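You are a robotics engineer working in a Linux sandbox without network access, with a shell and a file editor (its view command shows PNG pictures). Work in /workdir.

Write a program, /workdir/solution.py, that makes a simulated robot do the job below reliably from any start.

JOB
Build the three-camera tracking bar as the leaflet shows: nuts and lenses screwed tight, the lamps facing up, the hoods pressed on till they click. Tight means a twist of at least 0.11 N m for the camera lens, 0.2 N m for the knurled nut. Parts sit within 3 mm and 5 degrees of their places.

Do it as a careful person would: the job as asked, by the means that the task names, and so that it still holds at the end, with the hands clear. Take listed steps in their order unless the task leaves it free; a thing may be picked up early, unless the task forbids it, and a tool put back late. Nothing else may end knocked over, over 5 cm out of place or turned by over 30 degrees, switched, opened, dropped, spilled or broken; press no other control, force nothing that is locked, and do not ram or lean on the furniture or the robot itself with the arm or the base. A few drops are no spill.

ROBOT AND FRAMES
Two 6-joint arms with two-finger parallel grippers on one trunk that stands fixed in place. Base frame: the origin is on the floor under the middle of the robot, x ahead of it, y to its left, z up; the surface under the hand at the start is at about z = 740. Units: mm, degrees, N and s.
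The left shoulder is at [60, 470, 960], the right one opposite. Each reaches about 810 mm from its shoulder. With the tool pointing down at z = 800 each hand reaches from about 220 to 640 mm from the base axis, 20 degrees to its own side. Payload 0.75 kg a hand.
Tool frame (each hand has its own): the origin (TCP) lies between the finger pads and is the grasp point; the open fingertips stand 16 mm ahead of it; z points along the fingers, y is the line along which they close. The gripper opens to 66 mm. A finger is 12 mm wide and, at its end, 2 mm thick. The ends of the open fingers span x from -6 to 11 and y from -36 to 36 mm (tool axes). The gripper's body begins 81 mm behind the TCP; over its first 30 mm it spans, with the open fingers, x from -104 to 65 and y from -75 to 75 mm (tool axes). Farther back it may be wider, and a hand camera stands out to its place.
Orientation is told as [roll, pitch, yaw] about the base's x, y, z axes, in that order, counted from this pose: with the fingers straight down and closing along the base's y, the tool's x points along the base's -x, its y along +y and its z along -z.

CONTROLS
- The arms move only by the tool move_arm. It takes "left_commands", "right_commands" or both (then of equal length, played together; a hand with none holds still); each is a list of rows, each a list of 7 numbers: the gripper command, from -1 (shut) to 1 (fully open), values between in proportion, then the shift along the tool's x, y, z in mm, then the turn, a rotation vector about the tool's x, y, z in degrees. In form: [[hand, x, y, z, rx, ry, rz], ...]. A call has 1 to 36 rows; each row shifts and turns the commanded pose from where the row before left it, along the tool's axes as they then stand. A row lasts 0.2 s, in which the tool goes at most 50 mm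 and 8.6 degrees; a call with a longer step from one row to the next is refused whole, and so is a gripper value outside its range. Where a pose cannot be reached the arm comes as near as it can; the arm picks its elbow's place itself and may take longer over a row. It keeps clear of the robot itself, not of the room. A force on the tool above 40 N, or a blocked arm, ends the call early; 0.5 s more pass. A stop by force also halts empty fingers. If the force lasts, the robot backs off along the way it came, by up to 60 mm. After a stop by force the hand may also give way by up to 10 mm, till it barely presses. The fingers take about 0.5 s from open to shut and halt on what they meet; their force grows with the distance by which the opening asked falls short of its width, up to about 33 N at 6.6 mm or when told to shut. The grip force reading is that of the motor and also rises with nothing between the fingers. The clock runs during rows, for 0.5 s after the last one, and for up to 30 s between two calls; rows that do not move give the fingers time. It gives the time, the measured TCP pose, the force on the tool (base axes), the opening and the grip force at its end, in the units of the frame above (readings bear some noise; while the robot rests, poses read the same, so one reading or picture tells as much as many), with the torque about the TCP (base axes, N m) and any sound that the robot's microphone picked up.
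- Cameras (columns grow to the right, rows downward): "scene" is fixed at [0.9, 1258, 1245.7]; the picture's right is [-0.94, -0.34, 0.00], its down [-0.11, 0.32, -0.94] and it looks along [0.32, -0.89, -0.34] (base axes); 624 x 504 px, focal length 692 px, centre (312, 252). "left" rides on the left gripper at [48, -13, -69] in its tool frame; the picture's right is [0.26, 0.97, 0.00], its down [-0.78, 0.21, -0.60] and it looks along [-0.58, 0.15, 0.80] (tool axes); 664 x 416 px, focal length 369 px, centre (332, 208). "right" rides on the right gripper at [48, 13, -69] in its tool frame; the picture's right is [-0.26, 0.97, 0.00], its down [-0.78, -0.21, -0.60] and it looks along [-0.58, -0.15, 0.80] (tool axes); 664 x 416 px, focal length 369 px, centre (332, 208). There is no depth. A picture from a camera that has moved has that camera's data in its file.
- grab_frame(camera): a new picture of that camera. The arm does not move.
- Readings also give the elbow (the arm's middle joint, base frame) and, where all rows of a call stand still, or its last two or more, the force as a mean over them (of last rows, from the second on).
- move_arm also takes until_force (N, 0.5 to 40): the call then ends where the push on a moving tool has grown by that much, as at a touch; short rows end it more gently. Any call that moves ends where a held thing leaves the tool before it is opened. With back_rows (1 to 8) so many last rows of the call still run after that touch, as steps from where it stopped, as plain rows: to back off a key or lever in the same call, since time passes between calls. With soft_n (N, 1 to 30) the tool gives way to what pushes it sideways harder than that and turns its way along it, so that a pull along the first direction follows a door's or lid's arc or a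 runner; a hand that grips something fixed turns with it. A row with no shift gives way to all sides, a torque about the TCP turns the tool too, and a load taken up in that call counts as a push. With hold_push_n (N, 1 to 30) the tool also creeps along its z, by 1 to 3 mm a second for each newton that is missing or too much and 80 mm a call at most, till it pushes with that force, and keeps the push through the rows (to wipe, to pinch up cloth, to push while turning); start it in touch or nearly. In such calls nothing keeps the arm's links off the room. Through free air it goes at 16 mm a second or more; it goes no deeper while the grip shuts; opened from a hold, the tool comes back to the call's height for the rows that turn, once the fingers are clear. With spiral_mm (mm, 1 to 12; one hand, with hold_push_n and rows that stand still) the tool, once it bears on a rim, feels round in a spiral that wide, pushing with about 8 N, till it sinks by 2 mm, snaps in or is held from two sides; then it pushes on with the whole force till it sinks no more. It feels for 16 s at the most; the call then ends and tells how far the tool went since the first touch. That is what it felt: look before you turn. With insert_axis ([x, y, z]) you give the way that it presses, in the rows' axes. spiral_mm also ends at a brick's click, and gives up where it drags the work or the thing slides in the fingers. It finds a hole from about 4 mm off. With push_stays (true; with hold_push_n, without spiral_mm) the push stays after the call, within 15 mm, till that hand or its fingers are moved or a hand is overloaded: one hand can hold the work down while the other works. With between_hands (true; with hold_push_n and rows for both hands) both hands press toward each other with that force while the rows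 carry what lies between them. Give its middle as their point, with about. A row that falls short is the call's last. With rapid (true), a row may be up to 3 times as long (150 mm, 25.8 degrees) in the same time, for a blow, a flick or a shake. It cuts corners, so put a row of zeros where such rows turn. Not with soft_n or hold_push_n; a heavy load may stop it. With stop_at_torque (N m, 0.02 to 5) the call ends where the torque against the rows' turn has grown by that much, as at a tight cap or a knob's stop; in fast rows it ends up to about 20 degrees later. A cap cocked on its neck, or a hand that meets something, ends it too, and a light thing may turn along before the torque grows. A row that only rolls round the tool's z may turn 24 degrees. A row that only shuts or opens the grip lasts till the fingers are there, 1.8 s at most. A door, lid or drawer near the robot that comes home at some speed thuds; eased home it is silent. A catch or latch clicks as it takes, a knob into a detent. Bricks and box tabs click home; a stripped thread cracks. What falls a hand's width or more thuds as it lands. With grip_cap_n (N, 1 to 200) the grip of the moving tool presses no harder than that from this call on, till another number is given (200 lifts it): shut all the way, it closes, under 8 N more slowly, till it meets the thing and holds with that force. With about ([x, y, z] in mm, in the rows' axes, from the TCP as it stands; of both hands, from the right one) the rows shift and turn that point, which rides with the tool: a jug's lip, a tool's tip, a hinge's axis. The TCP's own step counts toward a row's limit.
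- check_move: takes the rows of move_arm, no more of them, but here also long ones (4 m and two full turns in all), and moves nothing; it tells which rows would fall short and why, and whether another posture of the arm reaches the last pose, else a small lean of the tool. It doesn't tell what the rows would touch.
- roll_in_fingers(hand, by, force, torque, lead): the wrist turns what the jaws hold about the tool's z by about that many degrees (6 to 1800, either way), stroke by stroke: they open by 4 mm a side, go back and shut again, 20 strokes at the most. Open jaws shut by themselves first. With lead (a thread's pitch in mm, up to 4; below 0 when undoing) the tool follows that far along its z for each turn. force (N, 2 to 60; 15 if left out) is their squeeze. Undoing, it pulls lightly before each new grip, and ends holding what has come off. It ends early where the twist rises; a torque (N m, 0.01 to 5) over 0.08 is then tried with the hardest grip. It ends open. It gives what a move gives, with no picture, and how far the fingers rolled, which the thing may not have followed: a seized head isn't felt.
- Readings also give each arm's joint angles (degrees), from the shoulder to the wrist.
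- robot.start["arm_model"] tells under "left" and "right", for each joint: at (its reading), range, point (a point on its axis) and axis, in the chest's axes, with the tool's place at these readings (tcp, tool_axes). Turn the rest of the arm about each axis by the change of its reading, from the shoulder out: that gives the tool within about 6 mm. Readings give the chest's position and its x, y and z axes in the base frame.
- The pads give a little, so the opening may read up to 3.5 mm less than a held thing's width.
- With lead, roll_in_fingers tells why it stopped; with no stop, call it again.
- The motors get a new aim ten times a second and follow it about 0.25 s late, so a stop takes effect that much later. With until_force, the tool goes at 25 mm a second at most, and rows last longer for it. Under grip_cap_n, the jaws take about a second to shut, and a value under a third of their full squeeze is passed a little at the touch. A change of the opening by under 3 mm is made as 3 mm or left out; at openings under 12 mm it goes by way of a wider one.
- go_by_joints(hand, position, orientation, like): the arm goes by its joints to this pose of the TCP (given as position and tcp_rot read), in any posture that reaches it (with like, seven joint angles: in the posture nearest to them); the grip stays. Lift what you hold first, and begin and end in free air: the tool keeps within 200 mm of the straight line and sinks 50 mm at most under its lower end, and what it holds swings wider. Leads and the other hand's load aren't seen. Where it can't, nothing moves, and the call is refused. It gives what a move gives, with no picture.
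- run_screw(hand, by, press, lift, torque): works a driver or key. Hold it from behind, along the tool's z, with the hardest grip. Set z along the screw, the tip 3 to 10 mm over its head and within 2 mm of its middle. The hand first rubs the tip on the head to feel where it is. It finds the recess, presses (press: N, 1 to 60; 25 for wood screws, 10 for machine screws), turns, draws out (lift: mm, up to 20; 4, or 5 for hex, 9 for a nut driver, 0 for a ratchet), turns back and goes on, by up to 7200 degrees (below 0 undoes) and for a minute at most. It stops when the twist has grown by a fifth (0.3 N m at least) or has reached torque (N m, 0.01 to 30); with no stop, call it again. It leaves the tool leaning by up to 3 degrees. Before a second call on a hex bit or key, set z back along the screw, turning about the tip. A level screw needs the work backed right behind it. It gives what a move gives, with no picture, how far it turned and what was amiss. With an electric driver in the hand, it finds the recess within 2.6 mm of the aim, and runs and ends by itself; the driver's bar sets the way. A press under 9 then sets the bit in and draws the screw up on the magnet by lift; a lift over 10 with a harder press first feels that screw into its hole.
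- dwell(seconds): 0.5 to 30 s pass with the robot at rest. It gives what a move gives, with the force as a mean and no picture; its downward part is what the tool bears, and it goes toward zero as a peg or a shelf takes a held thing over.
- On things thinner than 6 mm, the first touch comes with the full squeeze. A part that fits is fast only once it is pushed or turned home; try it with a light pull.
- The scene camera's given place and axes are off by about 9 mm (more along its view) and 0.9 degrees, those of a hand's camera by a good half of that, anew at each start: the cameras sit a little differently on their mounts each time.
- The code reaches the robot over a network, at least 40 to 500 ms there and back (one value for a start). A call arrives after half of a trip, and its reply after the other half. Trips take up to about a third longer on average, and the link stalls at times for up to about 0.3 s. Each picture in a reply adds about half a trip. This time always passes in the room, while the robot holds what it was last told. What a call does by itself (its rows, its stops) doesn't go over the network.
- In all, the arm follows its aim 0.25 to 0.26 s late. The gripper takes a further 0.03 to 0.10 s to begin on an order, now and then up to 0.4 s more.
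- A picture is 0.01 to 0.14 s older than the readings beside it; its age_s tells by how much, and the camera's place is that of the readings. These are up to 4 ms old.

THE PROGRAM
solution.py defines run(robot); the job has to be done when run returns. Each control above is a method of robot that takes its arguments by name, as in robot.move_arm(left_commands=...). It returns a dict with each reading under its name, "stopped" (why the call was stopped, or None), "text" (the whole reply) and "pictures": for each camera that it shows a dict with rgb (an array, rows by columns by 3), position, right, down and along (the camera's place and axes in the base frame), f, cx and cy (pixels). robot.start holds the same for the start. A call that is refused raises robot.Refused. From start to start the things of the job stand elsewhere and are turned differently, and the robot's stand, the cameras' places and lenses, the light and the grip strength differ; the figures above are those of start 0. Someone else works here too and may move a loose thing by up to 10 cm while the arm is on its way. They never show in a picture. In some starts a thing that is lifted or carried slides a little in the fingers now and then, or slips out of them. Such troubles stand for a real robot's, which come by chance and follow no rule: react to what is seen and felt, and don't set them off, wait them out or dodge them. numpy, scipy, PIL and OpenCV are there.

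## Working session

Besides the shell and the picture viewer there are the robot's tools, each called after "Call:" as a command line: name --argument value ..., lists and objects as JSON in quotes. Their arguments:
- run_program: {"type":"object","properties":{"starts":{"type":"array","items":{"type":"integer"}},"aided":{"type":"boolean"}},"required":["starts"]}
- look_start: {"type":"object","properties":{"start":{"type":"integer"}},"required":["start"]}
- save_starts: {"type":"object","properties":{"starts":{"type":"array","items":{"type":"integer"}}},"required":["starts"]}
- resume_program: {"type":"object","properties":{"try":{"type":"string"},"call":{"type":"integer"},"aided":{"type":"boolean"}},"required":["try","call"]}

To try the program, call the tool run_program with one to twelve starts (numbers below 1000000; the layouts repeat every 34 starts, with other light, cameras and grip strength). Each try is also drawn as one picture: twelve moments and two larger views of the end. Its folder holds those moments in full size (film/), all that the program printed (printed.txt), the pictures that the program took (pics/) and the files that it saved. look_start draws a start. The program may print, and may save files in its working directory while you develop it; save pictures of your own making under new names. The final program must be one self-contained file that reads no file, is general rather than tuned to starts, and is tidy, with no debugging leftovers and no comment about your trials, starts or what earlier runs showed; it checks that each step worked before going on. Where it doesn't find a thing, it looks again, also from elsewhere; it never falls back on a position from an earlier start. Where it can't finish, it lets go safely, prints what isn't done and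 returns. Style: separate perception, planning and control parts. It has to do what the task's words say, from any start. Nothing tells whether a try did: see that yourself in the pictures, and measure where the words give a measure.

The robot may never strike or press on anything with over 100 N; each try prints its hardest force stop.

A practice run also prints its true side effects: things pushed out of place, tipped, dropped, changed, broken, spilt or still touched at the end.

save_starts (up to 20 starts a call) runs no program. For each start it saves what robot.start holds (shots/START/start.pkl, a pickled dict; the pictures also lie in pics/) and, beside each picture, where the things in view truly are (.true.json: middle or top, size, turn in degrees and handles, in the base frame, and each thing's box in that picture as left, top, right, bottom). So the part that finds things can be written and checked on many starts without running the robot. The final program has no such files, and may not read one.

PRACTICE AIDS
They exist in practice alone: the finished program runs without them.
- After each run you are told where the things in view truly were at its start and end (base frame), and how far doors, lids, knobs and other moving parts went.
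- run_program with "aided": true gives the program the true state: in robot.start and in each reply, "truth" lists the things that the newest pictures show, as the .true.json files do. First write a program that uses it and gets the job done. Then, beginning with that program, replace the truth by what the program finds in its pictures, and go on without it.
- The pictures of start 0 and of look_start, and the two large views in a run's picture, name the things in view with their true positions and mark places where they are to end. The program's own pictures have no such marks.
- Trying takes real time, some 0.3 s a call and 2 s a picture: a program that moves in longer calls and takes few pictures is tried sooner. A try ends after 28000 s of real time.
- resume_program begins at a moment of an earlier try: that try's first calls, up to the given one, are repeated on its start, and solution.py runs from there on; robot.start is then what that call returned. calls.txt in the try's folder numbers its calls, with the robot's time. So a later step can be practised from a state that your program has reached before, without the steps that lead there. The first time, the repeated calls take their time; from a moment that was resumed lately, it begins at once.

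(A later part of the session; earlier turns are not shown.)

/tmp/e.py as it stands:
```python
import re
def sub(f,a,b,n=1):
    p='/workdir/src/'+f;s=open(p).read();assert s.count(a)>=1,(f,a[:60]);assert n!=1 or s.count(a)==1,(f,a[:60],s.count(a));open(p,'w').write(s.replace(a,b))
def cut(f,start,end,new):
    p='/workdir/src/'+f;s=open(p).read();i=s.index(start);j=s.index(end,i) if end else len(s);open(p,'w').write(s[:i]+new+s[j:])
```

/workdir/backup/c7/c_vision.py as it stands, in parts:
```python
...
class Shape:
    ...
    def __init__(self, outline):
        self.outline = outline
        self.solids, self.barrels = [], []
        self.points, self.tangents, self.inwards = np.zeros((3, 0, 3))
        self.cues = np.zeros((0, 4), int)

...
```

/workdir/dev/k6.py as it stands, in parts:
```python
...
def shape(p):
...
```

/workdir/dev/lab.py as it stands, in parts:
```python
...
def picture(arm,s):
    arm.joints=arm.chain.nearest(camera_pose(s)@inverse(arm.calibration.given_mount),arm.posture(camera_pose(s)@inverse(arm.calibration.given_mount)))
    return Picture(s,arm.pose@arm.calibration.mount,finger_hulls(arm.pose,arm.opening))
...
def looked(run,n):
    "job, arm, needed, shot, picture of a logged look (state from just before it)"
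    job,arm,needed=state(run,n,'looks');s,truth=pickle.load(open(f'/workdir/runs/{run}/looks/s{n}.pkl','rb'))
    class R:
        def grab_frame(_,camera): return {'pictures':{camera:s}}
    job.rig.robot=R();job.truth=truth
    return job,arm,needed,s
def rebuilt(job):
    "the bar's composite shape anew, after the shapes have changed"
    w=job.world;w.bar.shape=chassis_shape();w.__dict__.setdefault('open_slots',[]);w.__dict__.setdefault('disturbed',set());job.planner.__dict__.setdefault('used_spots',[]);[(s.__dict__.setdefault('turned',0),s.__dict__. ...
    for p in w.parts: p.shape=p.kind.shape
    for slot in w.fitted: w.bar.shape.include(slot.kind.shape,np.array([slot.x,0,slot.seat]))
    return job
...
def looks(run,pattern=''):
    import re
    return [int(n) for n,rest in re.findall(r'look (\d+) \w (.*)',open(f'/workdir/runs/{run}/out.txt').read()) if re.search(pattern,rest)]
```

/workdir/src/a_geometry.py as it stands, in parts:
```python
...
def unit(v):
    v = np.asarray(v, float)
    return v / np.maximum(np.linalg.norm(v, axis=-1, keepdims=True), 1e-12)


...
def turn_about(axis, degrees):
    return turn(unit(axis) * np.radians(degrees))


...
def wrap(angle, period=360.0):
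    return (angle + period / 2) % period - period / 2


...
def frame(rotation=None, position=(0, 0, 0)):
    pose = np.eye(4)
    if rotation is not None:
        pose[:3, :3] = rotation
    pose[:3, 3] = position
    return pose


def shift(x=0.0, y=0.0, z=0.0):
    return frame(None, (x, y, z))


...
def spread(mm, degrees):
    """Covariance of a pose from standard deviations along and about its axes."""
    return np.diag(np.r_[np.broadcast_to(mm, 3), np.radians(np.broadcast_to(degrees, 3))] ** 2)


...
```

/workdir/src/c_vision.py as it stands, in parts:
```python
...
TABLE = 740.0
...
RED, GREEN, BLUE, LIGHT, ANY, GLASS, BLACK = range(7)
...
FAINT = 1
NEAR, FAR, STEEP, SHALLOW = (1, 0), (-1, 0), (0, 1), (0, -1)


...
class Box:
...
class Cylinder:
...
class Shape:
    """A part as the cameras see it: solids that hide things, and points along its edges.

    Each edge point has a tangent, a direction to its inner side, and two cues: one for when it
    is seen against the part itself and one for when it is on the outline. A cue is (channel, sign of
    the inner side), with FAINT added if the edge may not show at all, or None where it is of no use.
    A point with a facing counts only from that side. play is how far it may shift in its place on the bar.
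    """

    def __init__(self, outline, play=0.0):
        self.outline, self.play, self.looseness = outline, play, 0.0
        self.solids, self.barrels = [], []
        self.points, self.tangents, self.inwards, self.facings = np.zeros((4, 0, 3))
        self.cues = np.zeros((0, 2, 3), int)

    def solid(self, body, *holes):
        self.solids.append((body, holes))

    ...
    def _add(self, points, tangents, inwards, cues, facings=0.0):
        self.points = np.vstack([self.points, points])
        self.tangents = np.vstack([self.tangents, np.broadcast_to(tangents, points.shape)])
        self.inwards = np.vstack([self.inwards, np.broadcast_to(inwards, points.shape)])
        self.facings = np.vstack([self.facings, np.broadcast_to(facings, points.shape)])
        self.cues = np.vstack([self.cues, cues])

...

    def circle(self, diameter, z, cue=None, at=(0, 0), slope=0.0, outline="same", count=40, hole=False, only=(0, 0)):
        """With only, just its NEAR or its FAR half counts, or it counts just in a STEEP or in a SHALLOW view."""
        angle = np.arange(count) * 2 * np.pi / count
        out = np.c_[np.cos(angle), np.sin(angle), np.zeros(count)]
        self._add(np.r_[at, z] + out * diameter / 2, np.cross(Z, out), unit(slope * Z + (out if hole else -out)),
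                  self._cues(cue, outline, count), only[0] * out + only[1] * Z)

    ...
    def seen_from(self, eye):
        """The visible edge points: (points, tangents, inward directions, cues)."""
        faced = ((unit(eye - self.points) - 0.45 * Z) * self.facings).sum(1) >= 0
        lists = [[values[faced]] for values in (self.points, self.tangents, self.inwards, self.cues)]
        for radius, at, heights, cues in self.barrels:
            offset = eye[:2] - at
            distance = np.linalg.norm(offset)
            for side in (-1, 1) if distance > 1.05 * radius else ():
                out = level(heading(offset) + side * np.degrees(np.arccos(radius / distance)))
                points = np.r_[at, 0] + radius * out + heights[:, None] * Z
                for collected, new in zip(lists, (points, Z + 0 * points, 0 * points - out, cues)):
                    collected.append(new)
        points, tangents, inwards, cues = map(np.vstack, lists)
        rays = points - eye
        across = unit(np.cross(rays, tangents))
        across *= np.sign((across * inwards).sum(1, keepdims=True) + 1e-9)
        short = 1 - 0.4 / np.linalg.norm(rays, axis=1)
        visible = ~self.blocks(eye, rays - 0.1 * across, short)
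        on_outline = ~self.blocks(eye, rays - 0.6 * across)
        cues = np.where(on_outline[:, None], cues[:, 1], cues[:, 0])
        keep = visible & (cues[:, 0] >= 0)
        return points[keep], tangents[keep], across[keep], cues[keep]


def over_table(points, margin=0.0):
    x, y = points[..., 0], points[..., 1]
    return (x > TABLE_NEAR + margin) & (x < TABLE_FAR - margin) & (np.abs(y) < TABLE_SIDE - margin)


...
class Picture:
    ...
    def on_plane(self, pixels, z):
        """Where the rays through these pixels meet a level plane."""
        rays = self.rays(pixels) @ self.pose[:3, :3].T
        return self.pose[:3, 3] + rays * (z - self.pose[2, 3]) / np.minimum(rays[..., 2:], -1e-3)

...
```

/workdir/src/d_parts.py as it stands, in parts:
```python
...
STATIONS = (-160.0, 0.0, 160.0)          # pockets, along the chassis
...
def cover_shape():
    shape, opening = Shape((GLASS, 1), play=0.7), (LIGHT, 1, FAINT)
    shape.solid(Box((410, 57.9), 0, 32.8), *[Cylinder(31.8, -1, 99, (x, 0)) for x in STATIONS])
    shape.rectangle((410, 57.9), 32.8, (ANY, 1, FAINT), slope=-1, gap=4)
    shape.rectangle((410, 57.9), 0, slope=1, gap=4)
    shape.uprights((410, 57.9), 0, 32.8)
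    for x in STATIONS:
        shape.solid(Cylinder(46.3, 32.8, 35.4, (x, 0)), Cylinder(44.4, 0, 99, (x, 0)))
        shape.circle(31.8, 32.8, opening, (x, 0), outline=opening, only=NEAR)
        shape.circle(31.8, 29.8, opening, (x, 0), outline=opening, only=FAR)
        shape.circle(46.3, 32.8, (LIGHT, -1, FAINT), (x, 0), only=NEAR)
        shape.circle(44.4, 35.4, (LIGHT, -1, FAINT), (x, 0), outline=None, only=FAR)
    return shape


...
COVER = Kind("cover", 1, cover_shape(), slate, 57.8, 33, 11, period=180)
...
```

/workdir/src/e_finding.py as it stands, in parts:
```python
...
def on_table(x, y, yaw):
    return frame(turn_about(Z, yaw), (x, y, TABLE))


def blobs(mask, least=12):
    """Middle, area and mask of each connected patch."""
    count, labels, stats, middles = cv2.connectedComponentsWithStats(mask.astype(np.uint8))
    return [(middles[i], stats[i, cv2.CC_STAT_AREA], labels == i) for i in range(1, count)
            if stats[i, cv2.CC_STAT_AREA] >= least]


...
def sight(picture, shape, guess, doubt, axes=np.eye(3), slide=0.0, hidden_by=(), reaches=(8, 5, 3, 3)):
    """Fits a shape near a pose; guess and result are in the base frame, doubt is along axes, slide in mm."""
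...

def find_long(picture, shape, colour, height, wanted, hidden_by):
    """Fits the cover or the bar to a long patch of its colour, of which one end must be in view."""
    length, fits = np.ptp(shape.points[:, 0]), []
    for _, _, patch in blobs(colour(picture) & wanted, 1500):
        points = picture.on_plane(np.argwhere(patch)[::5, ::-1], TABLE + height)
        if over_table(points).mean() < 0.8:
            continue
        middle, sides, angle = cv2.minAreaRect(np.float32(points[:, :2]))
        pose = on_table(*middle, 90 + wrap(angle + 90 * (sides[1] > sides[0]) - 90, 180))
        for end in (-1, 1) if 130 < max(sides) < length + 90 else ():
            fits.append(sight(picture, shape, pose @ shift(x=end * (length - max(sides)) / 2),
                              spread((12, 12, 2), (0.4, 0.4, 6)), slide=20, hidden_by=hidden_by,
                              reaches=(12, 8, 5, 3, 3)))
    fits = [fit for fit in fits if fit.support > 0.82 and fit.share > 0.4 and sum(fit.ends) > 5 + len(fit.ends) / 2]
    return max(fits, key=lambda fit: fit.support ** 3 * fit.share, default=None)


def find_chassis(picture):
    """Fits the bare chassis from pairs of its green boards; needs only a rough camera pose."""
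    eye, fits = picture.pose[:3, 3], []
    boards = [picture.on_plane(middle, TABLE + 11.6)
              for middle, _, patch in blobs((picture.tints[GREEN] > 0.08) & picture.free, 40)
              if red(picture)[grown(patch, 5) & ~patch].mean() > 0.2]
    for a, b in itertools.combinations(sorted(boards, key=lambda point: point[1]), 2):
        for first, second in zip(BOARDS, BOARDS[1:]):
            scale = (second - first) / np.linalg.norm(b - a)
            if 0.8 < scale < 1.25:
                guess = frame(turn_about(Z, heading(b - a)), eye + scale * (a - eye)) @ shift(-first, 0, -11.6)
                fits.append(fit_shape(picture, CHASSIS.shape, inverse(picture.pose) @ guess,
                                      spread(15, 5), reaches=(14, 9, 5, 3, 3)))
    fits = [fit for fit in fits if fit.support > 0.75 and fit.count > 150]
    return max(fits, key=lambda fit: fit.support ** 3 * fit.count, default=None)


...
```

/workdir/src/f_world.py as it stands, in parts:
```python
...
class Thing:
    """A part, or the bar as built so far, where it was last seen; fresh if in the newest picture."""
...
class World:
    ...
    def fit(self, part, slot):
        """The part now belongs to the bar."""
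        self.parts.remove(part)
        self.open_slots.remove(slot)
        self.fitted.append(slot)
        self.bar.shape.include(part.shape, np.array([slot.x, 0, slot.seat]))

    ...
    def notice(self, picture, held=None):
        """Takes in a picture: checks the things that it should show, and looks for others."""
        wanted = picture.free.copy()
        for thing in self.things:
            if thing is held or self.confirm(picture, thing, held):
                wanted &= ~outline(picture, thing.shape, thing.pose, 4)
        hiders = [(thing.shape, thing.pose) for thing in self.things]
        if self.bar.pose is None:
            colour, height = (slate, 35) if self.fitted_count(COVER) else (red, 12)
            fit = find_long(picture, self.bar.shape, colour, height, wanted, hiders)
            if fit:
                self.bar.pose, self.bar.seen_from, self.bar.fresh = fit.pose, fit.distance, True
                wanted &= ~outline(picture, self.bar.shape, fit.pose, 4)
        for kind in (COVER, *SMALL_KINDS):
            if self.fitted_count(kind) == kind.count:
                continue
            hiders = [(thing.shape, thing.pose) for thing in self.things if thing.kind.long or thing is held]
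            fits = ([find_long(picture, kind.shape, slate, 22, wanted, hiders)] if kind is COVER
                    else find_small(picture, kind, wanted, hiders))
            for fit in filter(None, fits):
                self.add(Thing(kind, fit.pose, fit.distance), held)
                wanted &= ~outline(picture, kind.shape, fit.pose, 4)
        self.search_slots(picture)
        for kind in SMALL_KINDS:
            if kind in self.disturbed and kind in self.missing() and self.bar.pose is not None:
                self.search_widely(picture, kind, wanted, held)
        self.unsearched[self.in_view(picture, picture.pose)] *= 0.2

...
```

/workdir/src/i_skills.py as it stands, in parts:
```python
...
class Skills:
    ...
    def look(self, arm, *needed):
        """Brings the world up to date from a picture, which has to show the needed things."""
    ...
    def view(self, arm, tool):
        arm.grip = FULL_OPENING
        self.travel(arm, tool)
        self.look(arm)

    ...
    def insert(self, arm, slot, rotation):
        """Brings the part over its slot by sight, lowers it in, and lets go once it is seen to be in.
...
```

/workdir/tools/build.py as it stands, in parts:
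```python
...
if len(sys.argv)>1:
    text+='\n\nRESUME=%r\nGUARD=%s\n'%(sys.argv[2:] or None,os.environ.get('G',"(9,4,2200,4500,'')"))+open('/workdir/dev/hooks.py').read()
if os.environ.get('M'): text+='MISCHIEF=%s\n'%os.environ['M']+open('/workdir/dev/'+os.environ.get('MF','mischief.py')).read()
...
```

View /workdir/view/m.png

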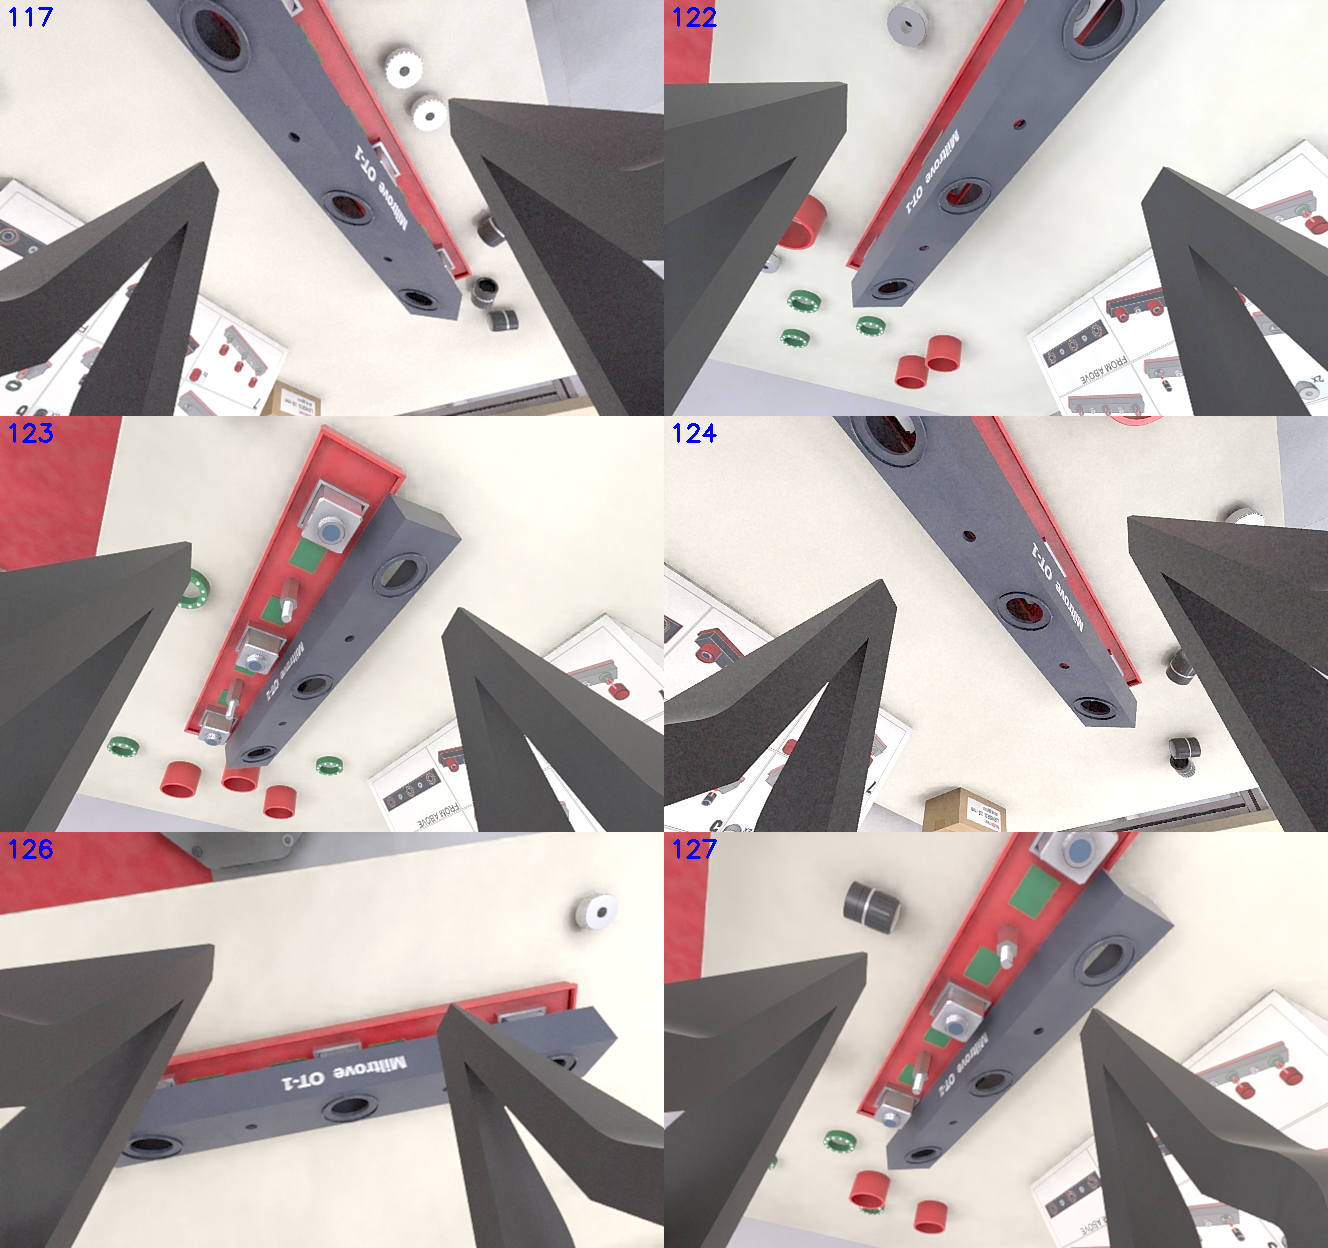

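```bash
cd /workdir && cp -r src backup/c12b
cd dev && cat > /tmp/ed.py <<'EOF'
import sys;sys.path.insert(0,'/workdir/dev')
from e import *
sub('d_parts.py',"""    shape.solid(Box((410, 57.9), 0, 32.8), *[Cylinder(31.8, -1, 99, (x, 0)) for x in STATIONS])
""","""    shape.solid(Box((410, 57.9), 0, 32.8), Box((404, 51.9), -1, 99))
    shape.solid(Box((410, 57.9), 29.8, 32.8), *[Cylinder(31.8, -1, 99, (x, 0)) for x in STATIONS])
""")
sub('d_parts.py',"""        shape.circle(46.3, 32.8, (LIGHT, -1, FAINT)""","""        for z in (29.8, 32.8):
            shape.circle(31.8, z, None, (x, 0), outline=(LIGHT, -1), hole=True, only=UNDER)
        shape.circle(46.3, 32.8, (LIGHT, -1, FAINT)""")
sub('c_vision.py',"NEAR, FAR, STEEP, SHALLOW = (1, 0), (-1, 0), (0, 1), (0, -1)\n","NEAR, FAR, STEEP, SHALLOW, UNDER = (1, 0, 0), (-1, 0, 0), (0, 1, 0.45), (0, -1, -0.45), (0, -1, 0.45)\n")
sub('c_vision.py','''only=(0, 0)):
        """With only, just its NEAR or its FAR half counts, or it counts just in a STEEP or in a SHALLOW view."""''','''only=(0, 0, 0)):
        """With only, just its NEAR or its FAR half counts, or just a STEEP or a SHALLOW view, or one from UNDER it."""''')
sub('c_vision.py',"only[0] * out + only[1] * Z)","np.c_[only[0] * out + only[1] * Z, np.full(count, only[2])])")
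sub('c_vision.py',"faced = ((unit(eye - self.points) - 0.45 * Z) * self.facings).sum(1) >= 0","faced = (unit(eye - self.points) * self.facings[:, :3]).sum(1) >= self.facings[:, 3]")
sub('c_vision.py',"self.points, self.tangents, self.inwards, self.facings = np.zeros((4, 0, 3))\n        self.cues = np.zeros((0, 2, 3), int)","self.points, self.tangents, self.inwards = np.zeros((3, 0, 3))\n        self.cues, self.facings = np.zeros((0, 2, 3), int), np.zeros((0, 4))")
sub('c_vision.py',"np.broadcast_to(facings, points.shape)])","np.broadcast_to(facings, (len(points), 4))])")
sub('c_vision.py',"A point with a facing counts only from that side. play","A point with a facing (a direction and a least cosine) counts only from that side.\n    play")
cut('e_finding.py','def find_long(','def find_chassis(','''def find_long(picture, shape, colour, restings, wanted, hidden_by):
    """Fits the cover or the bar to a long patch of its colour, of which one end must be in view.

    Each way of resting is the height of the patch, the pose over the table there, and whether it is propped up.
    """
    length, fits = np.ptp(shape.points[:, 0]), []
    for (_, _, patch), (height, resting, propped) in itertools.product(blobs(colour(picture) & wanted, 1500), restings):
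        points = picture.on_plane(np.argwhere(patch)[::5, ::-1], TABLE + height)
        if over_table(points).mean() < 0.8:
            continue
        middle, sides, angle = cv2.minAreaRect(np.float32(points[:, :2]))
        pose = on_table(*middle, 90 + wrap(angle + 90 * (sides[1] > sides[0]) - 90, 180))
        doubt = spread((12, 12, 10), (3, 10, 6)) if propped else spread((12, 12, 2), (0.4, 0.4, 6))
        for end in (-1, 1) if 130 < max(sides) < length + 90 else ():
            fits.append(sight(picture, shape, pose @ shift(x=end * (length - max(sides)) / 2) @ resting, doubt,
                              slide=20, hidden_by=hidden_by, reaches=(12, 8, 5, 3, 3)))
            fits[-1].merit = fits[-1].support ** 3 * fits[-1].share
    fits = [fit for fit in fits if fit.support > 0.82 and fit.share > 0.4 and sum(fit.ends) > 5 + len(fit.ends) / 2]
    return max(fits, key=lambda fit: fit.merit, default=None)


''')
sub('f_world.py',"find_long(picture, self.bar.shape, colour, height, wanted, hiders)","find_long(picture, self.bar.shape, colour, [(height, np.eye(4), False)], wanted, hiders)")
sub('f_world.py',"find_long(picture, kind.shape, slate, 22, wanted, hiders)","find_long(picture, kind.shape, slate, [(22, np.eye(4), False)], wanted, hiders)")
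EOF
python /tmp/ed.py; cat > n6.py <<'EOF'
"cover hypotheses on the pictures after a bad drop"
from lab import *
import e_finding
def rolled(roll,z): return frame(turn_about(X,roll),z*Z)@shift(z=-16.5)
H=[(0,16.5,0),(180,19,0),(90,29,0),(-90,29,0),(20,27,1),(-20,27,1),(24,43,1),(-24,43,1),(0,45,1)]
for r in sys.argv[1:]:
    run='037_start'+r
    for n in looks(run)[-5:]:
        job,arm,needed,s=looked(run,n);rebuilt(job);pic=arm.look();w=job.world
        T=[t for t in job.truth if 'cover' in t['name']]
        if not T: continue
        T=T[0];print(r,n,T['centre'],T['tilt'],'bar',w.bar.pose is not None)
        for roll,z,p in H:
            fits=[]
            def spy(*a,**k):
                f=sight(*a,**k);fits.append(f);return f
            e_finding.sight=spy
            find_long(pic,COVER.shape,slate,[(z+5,rolled(roll,z),p)],pic.free,[(w.bar.shape,w.bar.pose)] if w.bar.pose is not None else [])
            e_finding.sight=sight
            if fits:
                f=max(fits,key=lambda f:f.support*max(30,10+f.lengthwise));t=Thing(COVER,f.pose)
                if f.support>.72: print(f'    {roll:4d},{z:.0f}: sup {f.support:.2f} n {f.count:.0f} share {f.share:.2f} ends {sum(f.ends):.0f}/{len(f.ends)} lw {f.lengthwise:.0f} d {t.middle-T["centre"]} tilt {t.tilt:.0f} dist {f.distance:.0f}')
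EOF
python n6.py 114 117 123 125 | cut -c1-120
```

```text
114 196 [596.0, -3.0, 758.0] 180 bar True
     180,19: sup 0.83 n 213 share 0.64 ends 14/14 lw 27 d [ 0.7 -3.9 -0.5] tilt 180 dist 391
      20,27: sup 0.88 n 274 share 0.67 ends 13/22 lw 12 d [-3.2 -2.   2.6] tilt 5 dist 378
     -20,27: sup 0.76 n 213 share 0.64 ends 6/16 lw 13 d [-5.7 -9.1  8.2] tilt 19 dist 384
      24,43: sup 0.90 n 179 share 0.45 ends 0/0 lw 2 d [-48.8 -17.1  46.7] tilt 21 dist 355
     -24,43: sup 0.88 n 238 share 0.61 ends 11/19 lw 10 d [-27.6 -23.6  26.7] tilt 43 dist 361
       0,45: sup 0.92 n 251 share 0.61 ends 13/13 lw 15 d [ -8.4 -18.5   9.9] tilt 4 dist 352
114 198 [596.0, -3.0, 758.0] 180 bar True
     180,19: sup 0.87 n 316 share 0.88 ends 57/57 lw 88 d [ 1.8 -4.  -0.4] tilt 180 dist 325
      20,27: sup 0.88 n 383 share 0.90 ends 77/81 lw 101 d [-1.4 -4.5  3.4] tilt 5 dist 312
     -20,27: sup 0.77 n 392 share 0.91 ends 58/81 lw 93 d [-12.8  -5.1  12.3] tilt 38 dist 320
     -24,43: sup 0.73 n 358 share 0.90 ends 16/53 lw 21 d [-11.4 -31.7  13.7] tilt 38 dist 299
       0,45: sup 0.77 n 363 share 0.88 ends 30/54 lw 30 d [ -4.5 -24.    9.1] tilt 5 dist 290
114 200 [596.0, -3.0, 758.0] 180 bar True
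       0,16: sup 0.78 n 297 share 0.69 ends 27/27 lw 29 d [ 3.7 -5.2 -2.6] tilt 0 dist 369
     180,19: sup 0.84 n 224 share 0.69 ends 27/27 lw 31 d [ 2.7 -4.9 -1.8] tilt 180 dist 365
      20,27: sup 0.82 n 234 share 0.59 ends 0/0 lw 3 d [ -30.6 -101.5   36.2] tilt 18 dist 352
     -20,27: sup 0.88 n 268 share 0.66 ends 18/27 lw 12 d [-8.  -3.2  4.7] tilt 44 dist 357
      24,43: sup 0.84 n 241 share 0.64 ends 14/27 lw 19 d [-42.1   9.6  37.1] tilt 18 dist 328
     -24,43: sup 0.88 n 265 share 0.66 ends 17/27 lw 13 d [-10.1  -2.    6.6] tilt 45 dist 334
       0,45: sup 0.85 n 282 share 0.68 ends 27/27 lw 30 d [-8.1 -2.2  7.6] tilt 5 dist 325
114 202 [596.0, -3.0, 758.0] 180 bar True
       0,16: sup 0.84 n 293 share 0.72 ends 18/20 lw 20 d [ 1.5 -2.9 -1.4] tilt 0 dist 397
     180,19: sup 0.84 n 230 share 0.69 ends 18/18 lw 30 d [ 0.7 -3.9 -0.7] tilt 180 dist 393
     -90,29: sup 0.73 n 325 share 0.78 ends 9/12 lw 24 d [-16.3  -9.1  10.1] tilt 90 dist 379
      20,27: sup 0.86 n 298 share 0.75 ends 15/27 lw 14 d [-5.1 -7.8  5.1] tilt 5 dist 380
     -20,27: sup 0.76 n 268 share 0.75 ends 11/23 lw 21 d [-0.5 -7.9  0.4] tilt 30 dist 386
      24,43: sup 0.92 n 206 share 0.49 ends 4/11 lw 7 d [-46.2 -52.2  47.6] tilt 21 dist 357
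     -24,43: sup 0.91 n 270 share 0.72 ends 9/20 lw 14 d [-17.3 -20.8  15.5] tilt 43 dist 364
       0,45: sup 0.91 n 273 share 0.69 ends 13/15 lw 17 d [ -8.  -16.7   9. ] tilt 4 dist 354
114 204 [596.0, -3.0, 758.0] 180 bar True
     180,19: sup 0.96 n 153 share 0.59 ends 38/38 lw 29 d [ 2.9 -5.8 -1.6] tilt 180 dist 436
      20,27: sup 0.85 n 251 share 0.57 ends 28/42 lw 23 d [-10.  -12.4   7.6] tilt 5 dist 423
     -20,27: sup 0.79 n 242 share 0.62 ends 33/44 lw 12 d [-3.2  0.9  0.9] tilt 53 dist 424
     -24,43: sup 0.81 n 252 share 0.57 ends 28/44 lw 24 d [-14.2 -14.   10.6] tilt 5 dist 396
       0,45: sup 0.83 n 251 share 0.57 ends 28/44 lw 23 d [-15.7 -15.1  11.5] tilt 5 dist 389
117 227 [454.0, -42.0, 785.0] 26 bar True
       0,16: sup 0.87 n 147 share 0.47 ends 0/0 lw 14 d [ 10.9  36.1 -27.6] tilt 0 dist 317
     180,19: sup 0.98 n 83 share 0.21 ends 0/0 lw 0 d [  9.7  33.9 -26.1] tilt 180 dist 314
      90,29: sup 1.00 n 73 share 0.28 ends 0/0 lw 0 d [  5.8  43.  -16. ] tilt 90 dist 297
     -90,29: sup 0.87 n 189 share 0.50 ends 0/0 lw 17 d [  4.4  44.9 -14.5] tilt 90 dist 297
      20,27: sup 0.89 n 255 share 0.60 ends 0/0 lw 20 d [-1.6 31.  -1.5] tilt 27 dist 300
     -20,27: sup 0.89 n 172 share 0.46 ends 0/0 lw 14 d [  1.7  27.6 -13. ] tilt 25 dist 313
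      24,43: sup 0.92 n 238 share 0.60 ends 0/0 lw 14 d [-2.2 39.9 -0.3] tilt 27 dist 281
     -24,43: sup 0.92 n 222 share 0.56 ends 0/0 lw 15 d [  1.8  28.7 -12.7] tilt 26 dist 295
       0,45: sup 0.77 n 228 share 0.60 ends 11/27 lw 20 d [-11.2  68.3   2.7] tilt 10 dist 284
117 229 [454.0, -42.0, 785.0] 26 bar True
      90,29: sup 0.91 n 117 share 0.45 ends 10/20 lw 4 d [ 11.4 -10.5 -16.8] tilt 90 dist 241
     -90,29: sup 0.74 n 187 share 0.52 ends 5/20 lw 3 d [ 11.   -4.9 -16.2] tilt 90 dist 241
      24,43: sup 0.76 n 417 share 0.91 ends 27/27 lw 42 d [ 0.9  7.7 -2.3] tilt 27 dist 227
     -24,43: sup 0.73 n 273 share 0.90 ends 3/15 lw 31 d [-2.5  2.   5.8] tilt 21 dist 240
       0,45: sup 0.72 n 352 share 0.90 ends 12/43 lw 38 d [ 0.3 26.9 -6.3] tilt 3 dist 233
117 231 [454.0, -42.0, 785.0] 26 bar False
      20,27: sup 0.90 n 374 share 0.75 ends 5/5 lw 57 d [-0.9 -0.6 -2.9] tilt 27 dist 297
     -20,27: sup 0.92 n 351 share 0.83 ends 14/20 lw 33 d [  1.8  -1.3 -13.3] tilt 25 dist 310
      24,43: sup 0.90 n 373 share 0.75 ends 5/5 lw 58 d [-1.1 -0.5 -2.7] tilt 27 dist 278
     -24,43: sup 0.91 n 352 share 0.83 ends 14/20 lw 31 d [  1.5  -1.2 -12.7] tilt 25 dist 293
117 233 [454.0, -42.0, 785.0] 26 bar False
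      90,29: sup 0.85 n 151 share 0.59 ends 4/27 lw 4 d [ -0.8 -13.1  -9.5] tilt 91 dist 263
      20,27: sup 0.89 n 267 share 0.52 ends 22/22 lw 58 d [-0.5 -1.  -2.9] tilt 27 dist 266
     -20,27: sup 0.84 n 262 share 0.61 ends 10/28 lw 13 d [  3.2 -14.8 -15.2] tilt 26 dist 278
      24,43: sup 0.89 n 267 share 0.52 ends 22/22 lw 56 d [-1.  -1.  -2.2] tilt 27 dist 247
     -24,43: sup 0.89 n 258 share 0.59 ends 15/26 lw 15 d [  2.9  -6.5 -14.6] tilt 26 dist 262
117 236 [454.0, -42.0, 785.0] 26 bar False
      90,29: sup 0.86 n 148 share 0.57 ends 7/27 lw 8 d [  1.8  -0.1 -12.5] tilt 90 dist 292
     -90,29: sup 0.78 n 256 share 0.61 ends 6/27 lw 18 d [  2.9   1.1 -14. ] tilt 90 dist 292
      20,27: sup 0.88 n 302 share 0.61 ends 27/27 lw 76 d [-1.2 -2.3 -2.5] tilt 27 dist 295
     -20,27: sup 0.88 n 254 share 0.59 ends 20/27 lw 27 d [  4.9   1.6 -17.5] tilt 27 dist 305
      24,43: sup 0.87 n 303 share 0.60 ends 27/27 lw 76 d [-1.5 -2.3 -2.1] tilt 27 dist 275
     -24,43: sup 0.86 n 248 share 0.58 ends 15/27 lw 19 d [  3.6  -1.  -15.5] tilt 27 dist 287
123 225 [509.0, -47.0, 767.0] 19 bar True
      20,27: sup 0.86 n 360 share 0.72 ends 27/27 lw 29 d [-0.9 -6.4 -3.6] tilt 19 dist 244
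     -20,27: sup 0.75 n 234 share 0.79 ends 3/14 lw 13 d [ -7.1 -15.4  10.3] tilt 20 dist 256
      24,43: sup 0.92 n 369 share 0.71 ends 27/27 lw 52 d [-2.2  1.7 -1.8] tilt 20 dist 226
     -24,43: sup 0.79 n 233 share 0.74 ends 2/14 lw 25 d [-8.1  8.8 11.1] tilt 24 dist 239
       0,45: sup 0.86 n 288 share 0.69 ends 15/27 lw 12 d [-11.8  29.1  11.8] tilt 15 dist 231
123 227 [509.0, -47.0, 767.0] 19 bar True
      20,27: sup 0.91 n 525 share 1.00 ends 55/55 lw 118 d [-1.8  1.  -2.7] tilt 19 dist 261
     -20,27: sup 0.74 n 339 share 1.00 ends 23/54 lw 46 d [-8.3  5.6  8.2] tilt 22 dist 275
      24,43: sup 0.91 n 526 share 1.00 ends 54/55 lw 116 d [-2.   1.2 -2.3] tilt 19 dist 242
       0,45: sup 0.76 n 457 share 1.00 ends 28/67 lw 46 d [-10.1   6.1   9.5] tilt 17 dist 246
123 230 [509.0, -47.0, 767.0] 19 bar True
       0,16: sup 0.73 n 183 share 0.53 ends 1/5 lw 14 d [ -6.   25.3 -10.3] tilt 0 dist 331
      90,29: sup 0.94 n 88 share 0.33 ends 0/0 lw 1 d [-15.2  17.7   1.8] tilt 90 dist 312
      20,27: sup 0.91 n 231 share 0.60 ends 0/0 lw 3 d [ -2.  -42.   -3.1] tilt 20 dist 314
     -20,27: sup 0.89 n 151 share 0.42 ends 0/0 lw 7 d [ -8.9 -36.1  -3.4] tilt 20 dist 323
      24,43: sup 0.88 n 241 share 0.61 ends 0/5 lw 12 d [ -2.8 -57.7  -0.9] tilt 20 dist 294
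     -24,43: sup 0.76 n 185 share 0.52 ends 0/0 lw 6 d [-24.7 -55.9  15.1] tilt 10 dist 304
       0,45: sup 0.75 n 191 share 0.53 ends 0/0 lw 5 d [-26.9 -64.4  18.2] tilt 9 dist 295
123 232 [509.0, -47.0, 767.0] 19 bar True
      20,27: sup 0.90 n 453 share 0.95 ends 41/42 lw 96 d [-2.7  2.1 -1.8] tilt 20 dist 259
     -20,27: sup 0.75 n 268 share 0.95 ends 5/27 lw 23 d [-7.5  1.3  1.5] tilt 24 dist 270
      24,43: sup 0.82 n 442 share 0.95 ends 28/40 lw 40 d [-3.3 -2.3 -0.3] tilt 20 dist 240
     -24,43: sup 0.74 n 352 share 0.88 ends 3/27 lw 27 d [-13.2  -4.7   8.4] tilt 16 dist 253
123 234 [509.0, -47.0, 767.0] 19 bar True
       0,16: sup 0.78 n 173 share 0.43 ends 0/3 lw 19 d [  0.6  11.2 -11.2] tilt 0 dist 251
      20,27: sup 0.95 n 214 share 0.47 ends 3/4 lw 41 d [-2.3  2.6 -1.6] tilt 19 dist 232
     -20,27: sup 0.84 n 267 share 0.58 ends 13/26 lw 6 d [-4.7 31.  12.5] tilt 18 dist 241
      24,43: sup 0.78 n 204 share 0.44 ends 0/2 lw 29 d [-4.6 -5.1  7. ] tilt 20 dist 214
     -24,43: sup 0.87 n 234 share 0.51 ends 2/14 lw 11 d [ -3.1 -25.1  19.2] tilt 18 dist 221
       0,45: sup 0.88 n 157 share 0.40 ends 2/3 lw 10 d [ -4.7 -37.7  16.5] tilt 4 dist 220
125 258 [526.0, -28.0, 758.0] 180 bar True
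       0,16: sup 0.75 n 420 share 0.99 ends 45/59 lw 55 d [ 3.7  9.8 -0.6] tilt 0 dist 275
     180,19: sup 0.87 n 406 share 0.98 ends 40/59 lw 102 d [3.  7.9 0.4] tilt 180 dist 272
      20,27: sup 0.88 n 414 share 0.99 ends 40/58 lw 65 d [3.2 9.9 1. ] tilt 6 dist 259
     -20,27: sup 0.77 n 445 share 0.99 ends 31/67 lw 64 d [-8.6  9.1 18.7] tilt 22 dist 272
       0,45: sup 0.84 n 414 share 0.99 ends 27/60 lw 38 d [2.5 5.4 1.9] tilt 5 dist 243
125 260 [526.0, -28.0, 758.0] 180 bar True
       0,16: sup 0.88 n 287 share 0.77 ends 0/0 lw 7 d [ 2.2 -0.3 -2.3] tilt 0 dist 339
     180,19: sup 0.88 n 288 share 0.76 ends 0/0 lw 47 d [ 1.3  6.4 -0.8] tilt 180 dist 336
      90,29: sup 0.93 n 177 share 0.67 ends 0/3 lw 0 d [-10.8  14.   12.7] tilt 90 dist 321
     -90,29: sup 0.78 n 249 share 0.69 ends 0/0 lw 9 d [-12.2 -13.4  12.3] tilt 90 dist 321
      20,27: sup 0.87 n 289 share 0.76 ends 0/0 lw 7 d [ -2.8 -18.1   3.3] tilt 5 dist 323
     -20,27: sup 0.92 n 277 share 0.67 ends 0/0 lw 12 d [-17.6 -22.9  18.3] tilt 33 dist 332
      24,43: sup 0.92 n 217 share 0.62 ends 0/0 lw 7 d [-47.2  18.7  63.6] tilt 32 dist 303
     -24,43: sup 0.93 n 280 share 0.67 ends 13/14 lw 9 d [-15.7  22.1  19. ] tilt 34 dist 314
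       0,45: sup 0.86 n 289 share 0.75 ends 0/3 lw 7 d [ -4.1 -30.7   4.1] tilt 5 dist 303
125 262 [526.0, -28.0, 758.0] 180 bar True
       0,16: sup 0.85 n 217 share 0.58 ends 21/21 lw 27 d [ 3.5  5.4 -2.5] tilt 0 dist 310
     180,19: sup 0.89 n 221 share 0.59 ends 21/21 lw 65 d [ 2.2  6.  -1.2] tilt 180 dist 306
      90,29: sup 0.89 n 133 share 0.50 ends 8/10 lw 9 d [-9.   6.1 10.2] tilt 90 dist 291
     -90,29: sup 0.76 n 185 share 0.51 ends 8/10 lw 13 d [-9.3  6.3 10.4] tilt 90 dist 292
      20,27: sup 0.84 n 217 share 0.57 ends 21/21 lw 28 d [-0.7  7.1  3.1] tilt 5 dist 294
     -20,27: sup 0.87 n 203 share 0.49 ends 15/25 lw 10 d [-12.2  13.2  14.3] tilt 34 dist 303
      24,43: sup 0.78 n 173 share 0.49 ends 11/19 lw 19 d [-21.4  19.1  30.8] tilt 21 dist 273
     -24,43: sup 0.88 n 202 share 0.49 ends 15/25 lw 11 d [-13.3  13.4  15.6] tilt 34 dist 284
125 264 [526.0, -28.0, 758.0] 180 bar True
       0,16: sup 0.87 n 119 share 0.23 ends 0/0 lw 1 d [ 15.4 211.6  -3. ] tilt 0 dist 362
     180,19: sup 0.81 n 90 share 0.26 ends 0/0 lw 2 d [ 13.8 199.1  -1.9] tilt 180 dist 358
      90,29: sup 0.97 n 70 share 0.27 ends 3/5 lw 3 d [  2.  226.   12.6] tilt 90 dist 342
      20,27: sup 0.94 n 107 share 0.24 ends 1/3 lw 2 d [ 12.  223.5   2.9] tilt 5 dist 345
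     -20,27: sup 0.96 n 137 share 0.28 ends 9/9 lw 7 d [ -2.2 201.7  15.7] tilt 33 dist 354
      24,43: sup 0.92 n 105 share 0.24 ends 2/3 lw 2 d [  8.5 223.7   7.8] tilt 6 dist 323
     -24,43: sup 0.96 n 137 share 0.28 ends 10/10 lw 7 d [ -4.2 202.2  18.6] tilt 33 dist 335
       0,45: sup 1.00 n 107 share 0.21 ends 0/0 lw 2 d [ 10.2 202.9   3.7] tilt 5 dist 324
125 266 [526.0, -28.0, 758.0] 180 bar True
       0,16: sup 0.84 n 239 share 0.62 ends 27/27 lw 27 d [ 2.6  8.6 -0.9] tilt 0 dist 271
     180,19: sup 0.90 n 253 share 0.60 ends 27/27 lw 76 d [2.  7.4 0.1] tilt 180 dist 268
      20,27: sup 0.91 n 249 share 0.62 ends 23/27 lw 26 d [2.3 9.2 0.5] tilt 5 dist 254
     -20,27: sup 0.80 n 247 share 0.60 ends 6/27 lw 19 d [-9.9 -5.6 20. ] tilt 20 dist 267
     -24,43: sup 0.80 n 245 share 0.59 ends 8/27 lw 18 d [-10.4  -9.4  20.6] tilt 20 dist 251
       0,45: sup 0.91 n 250 share 0.62 ends 23/27 lw 27 d [1.9 7.8 1.3] tilt 5 dist 239
```

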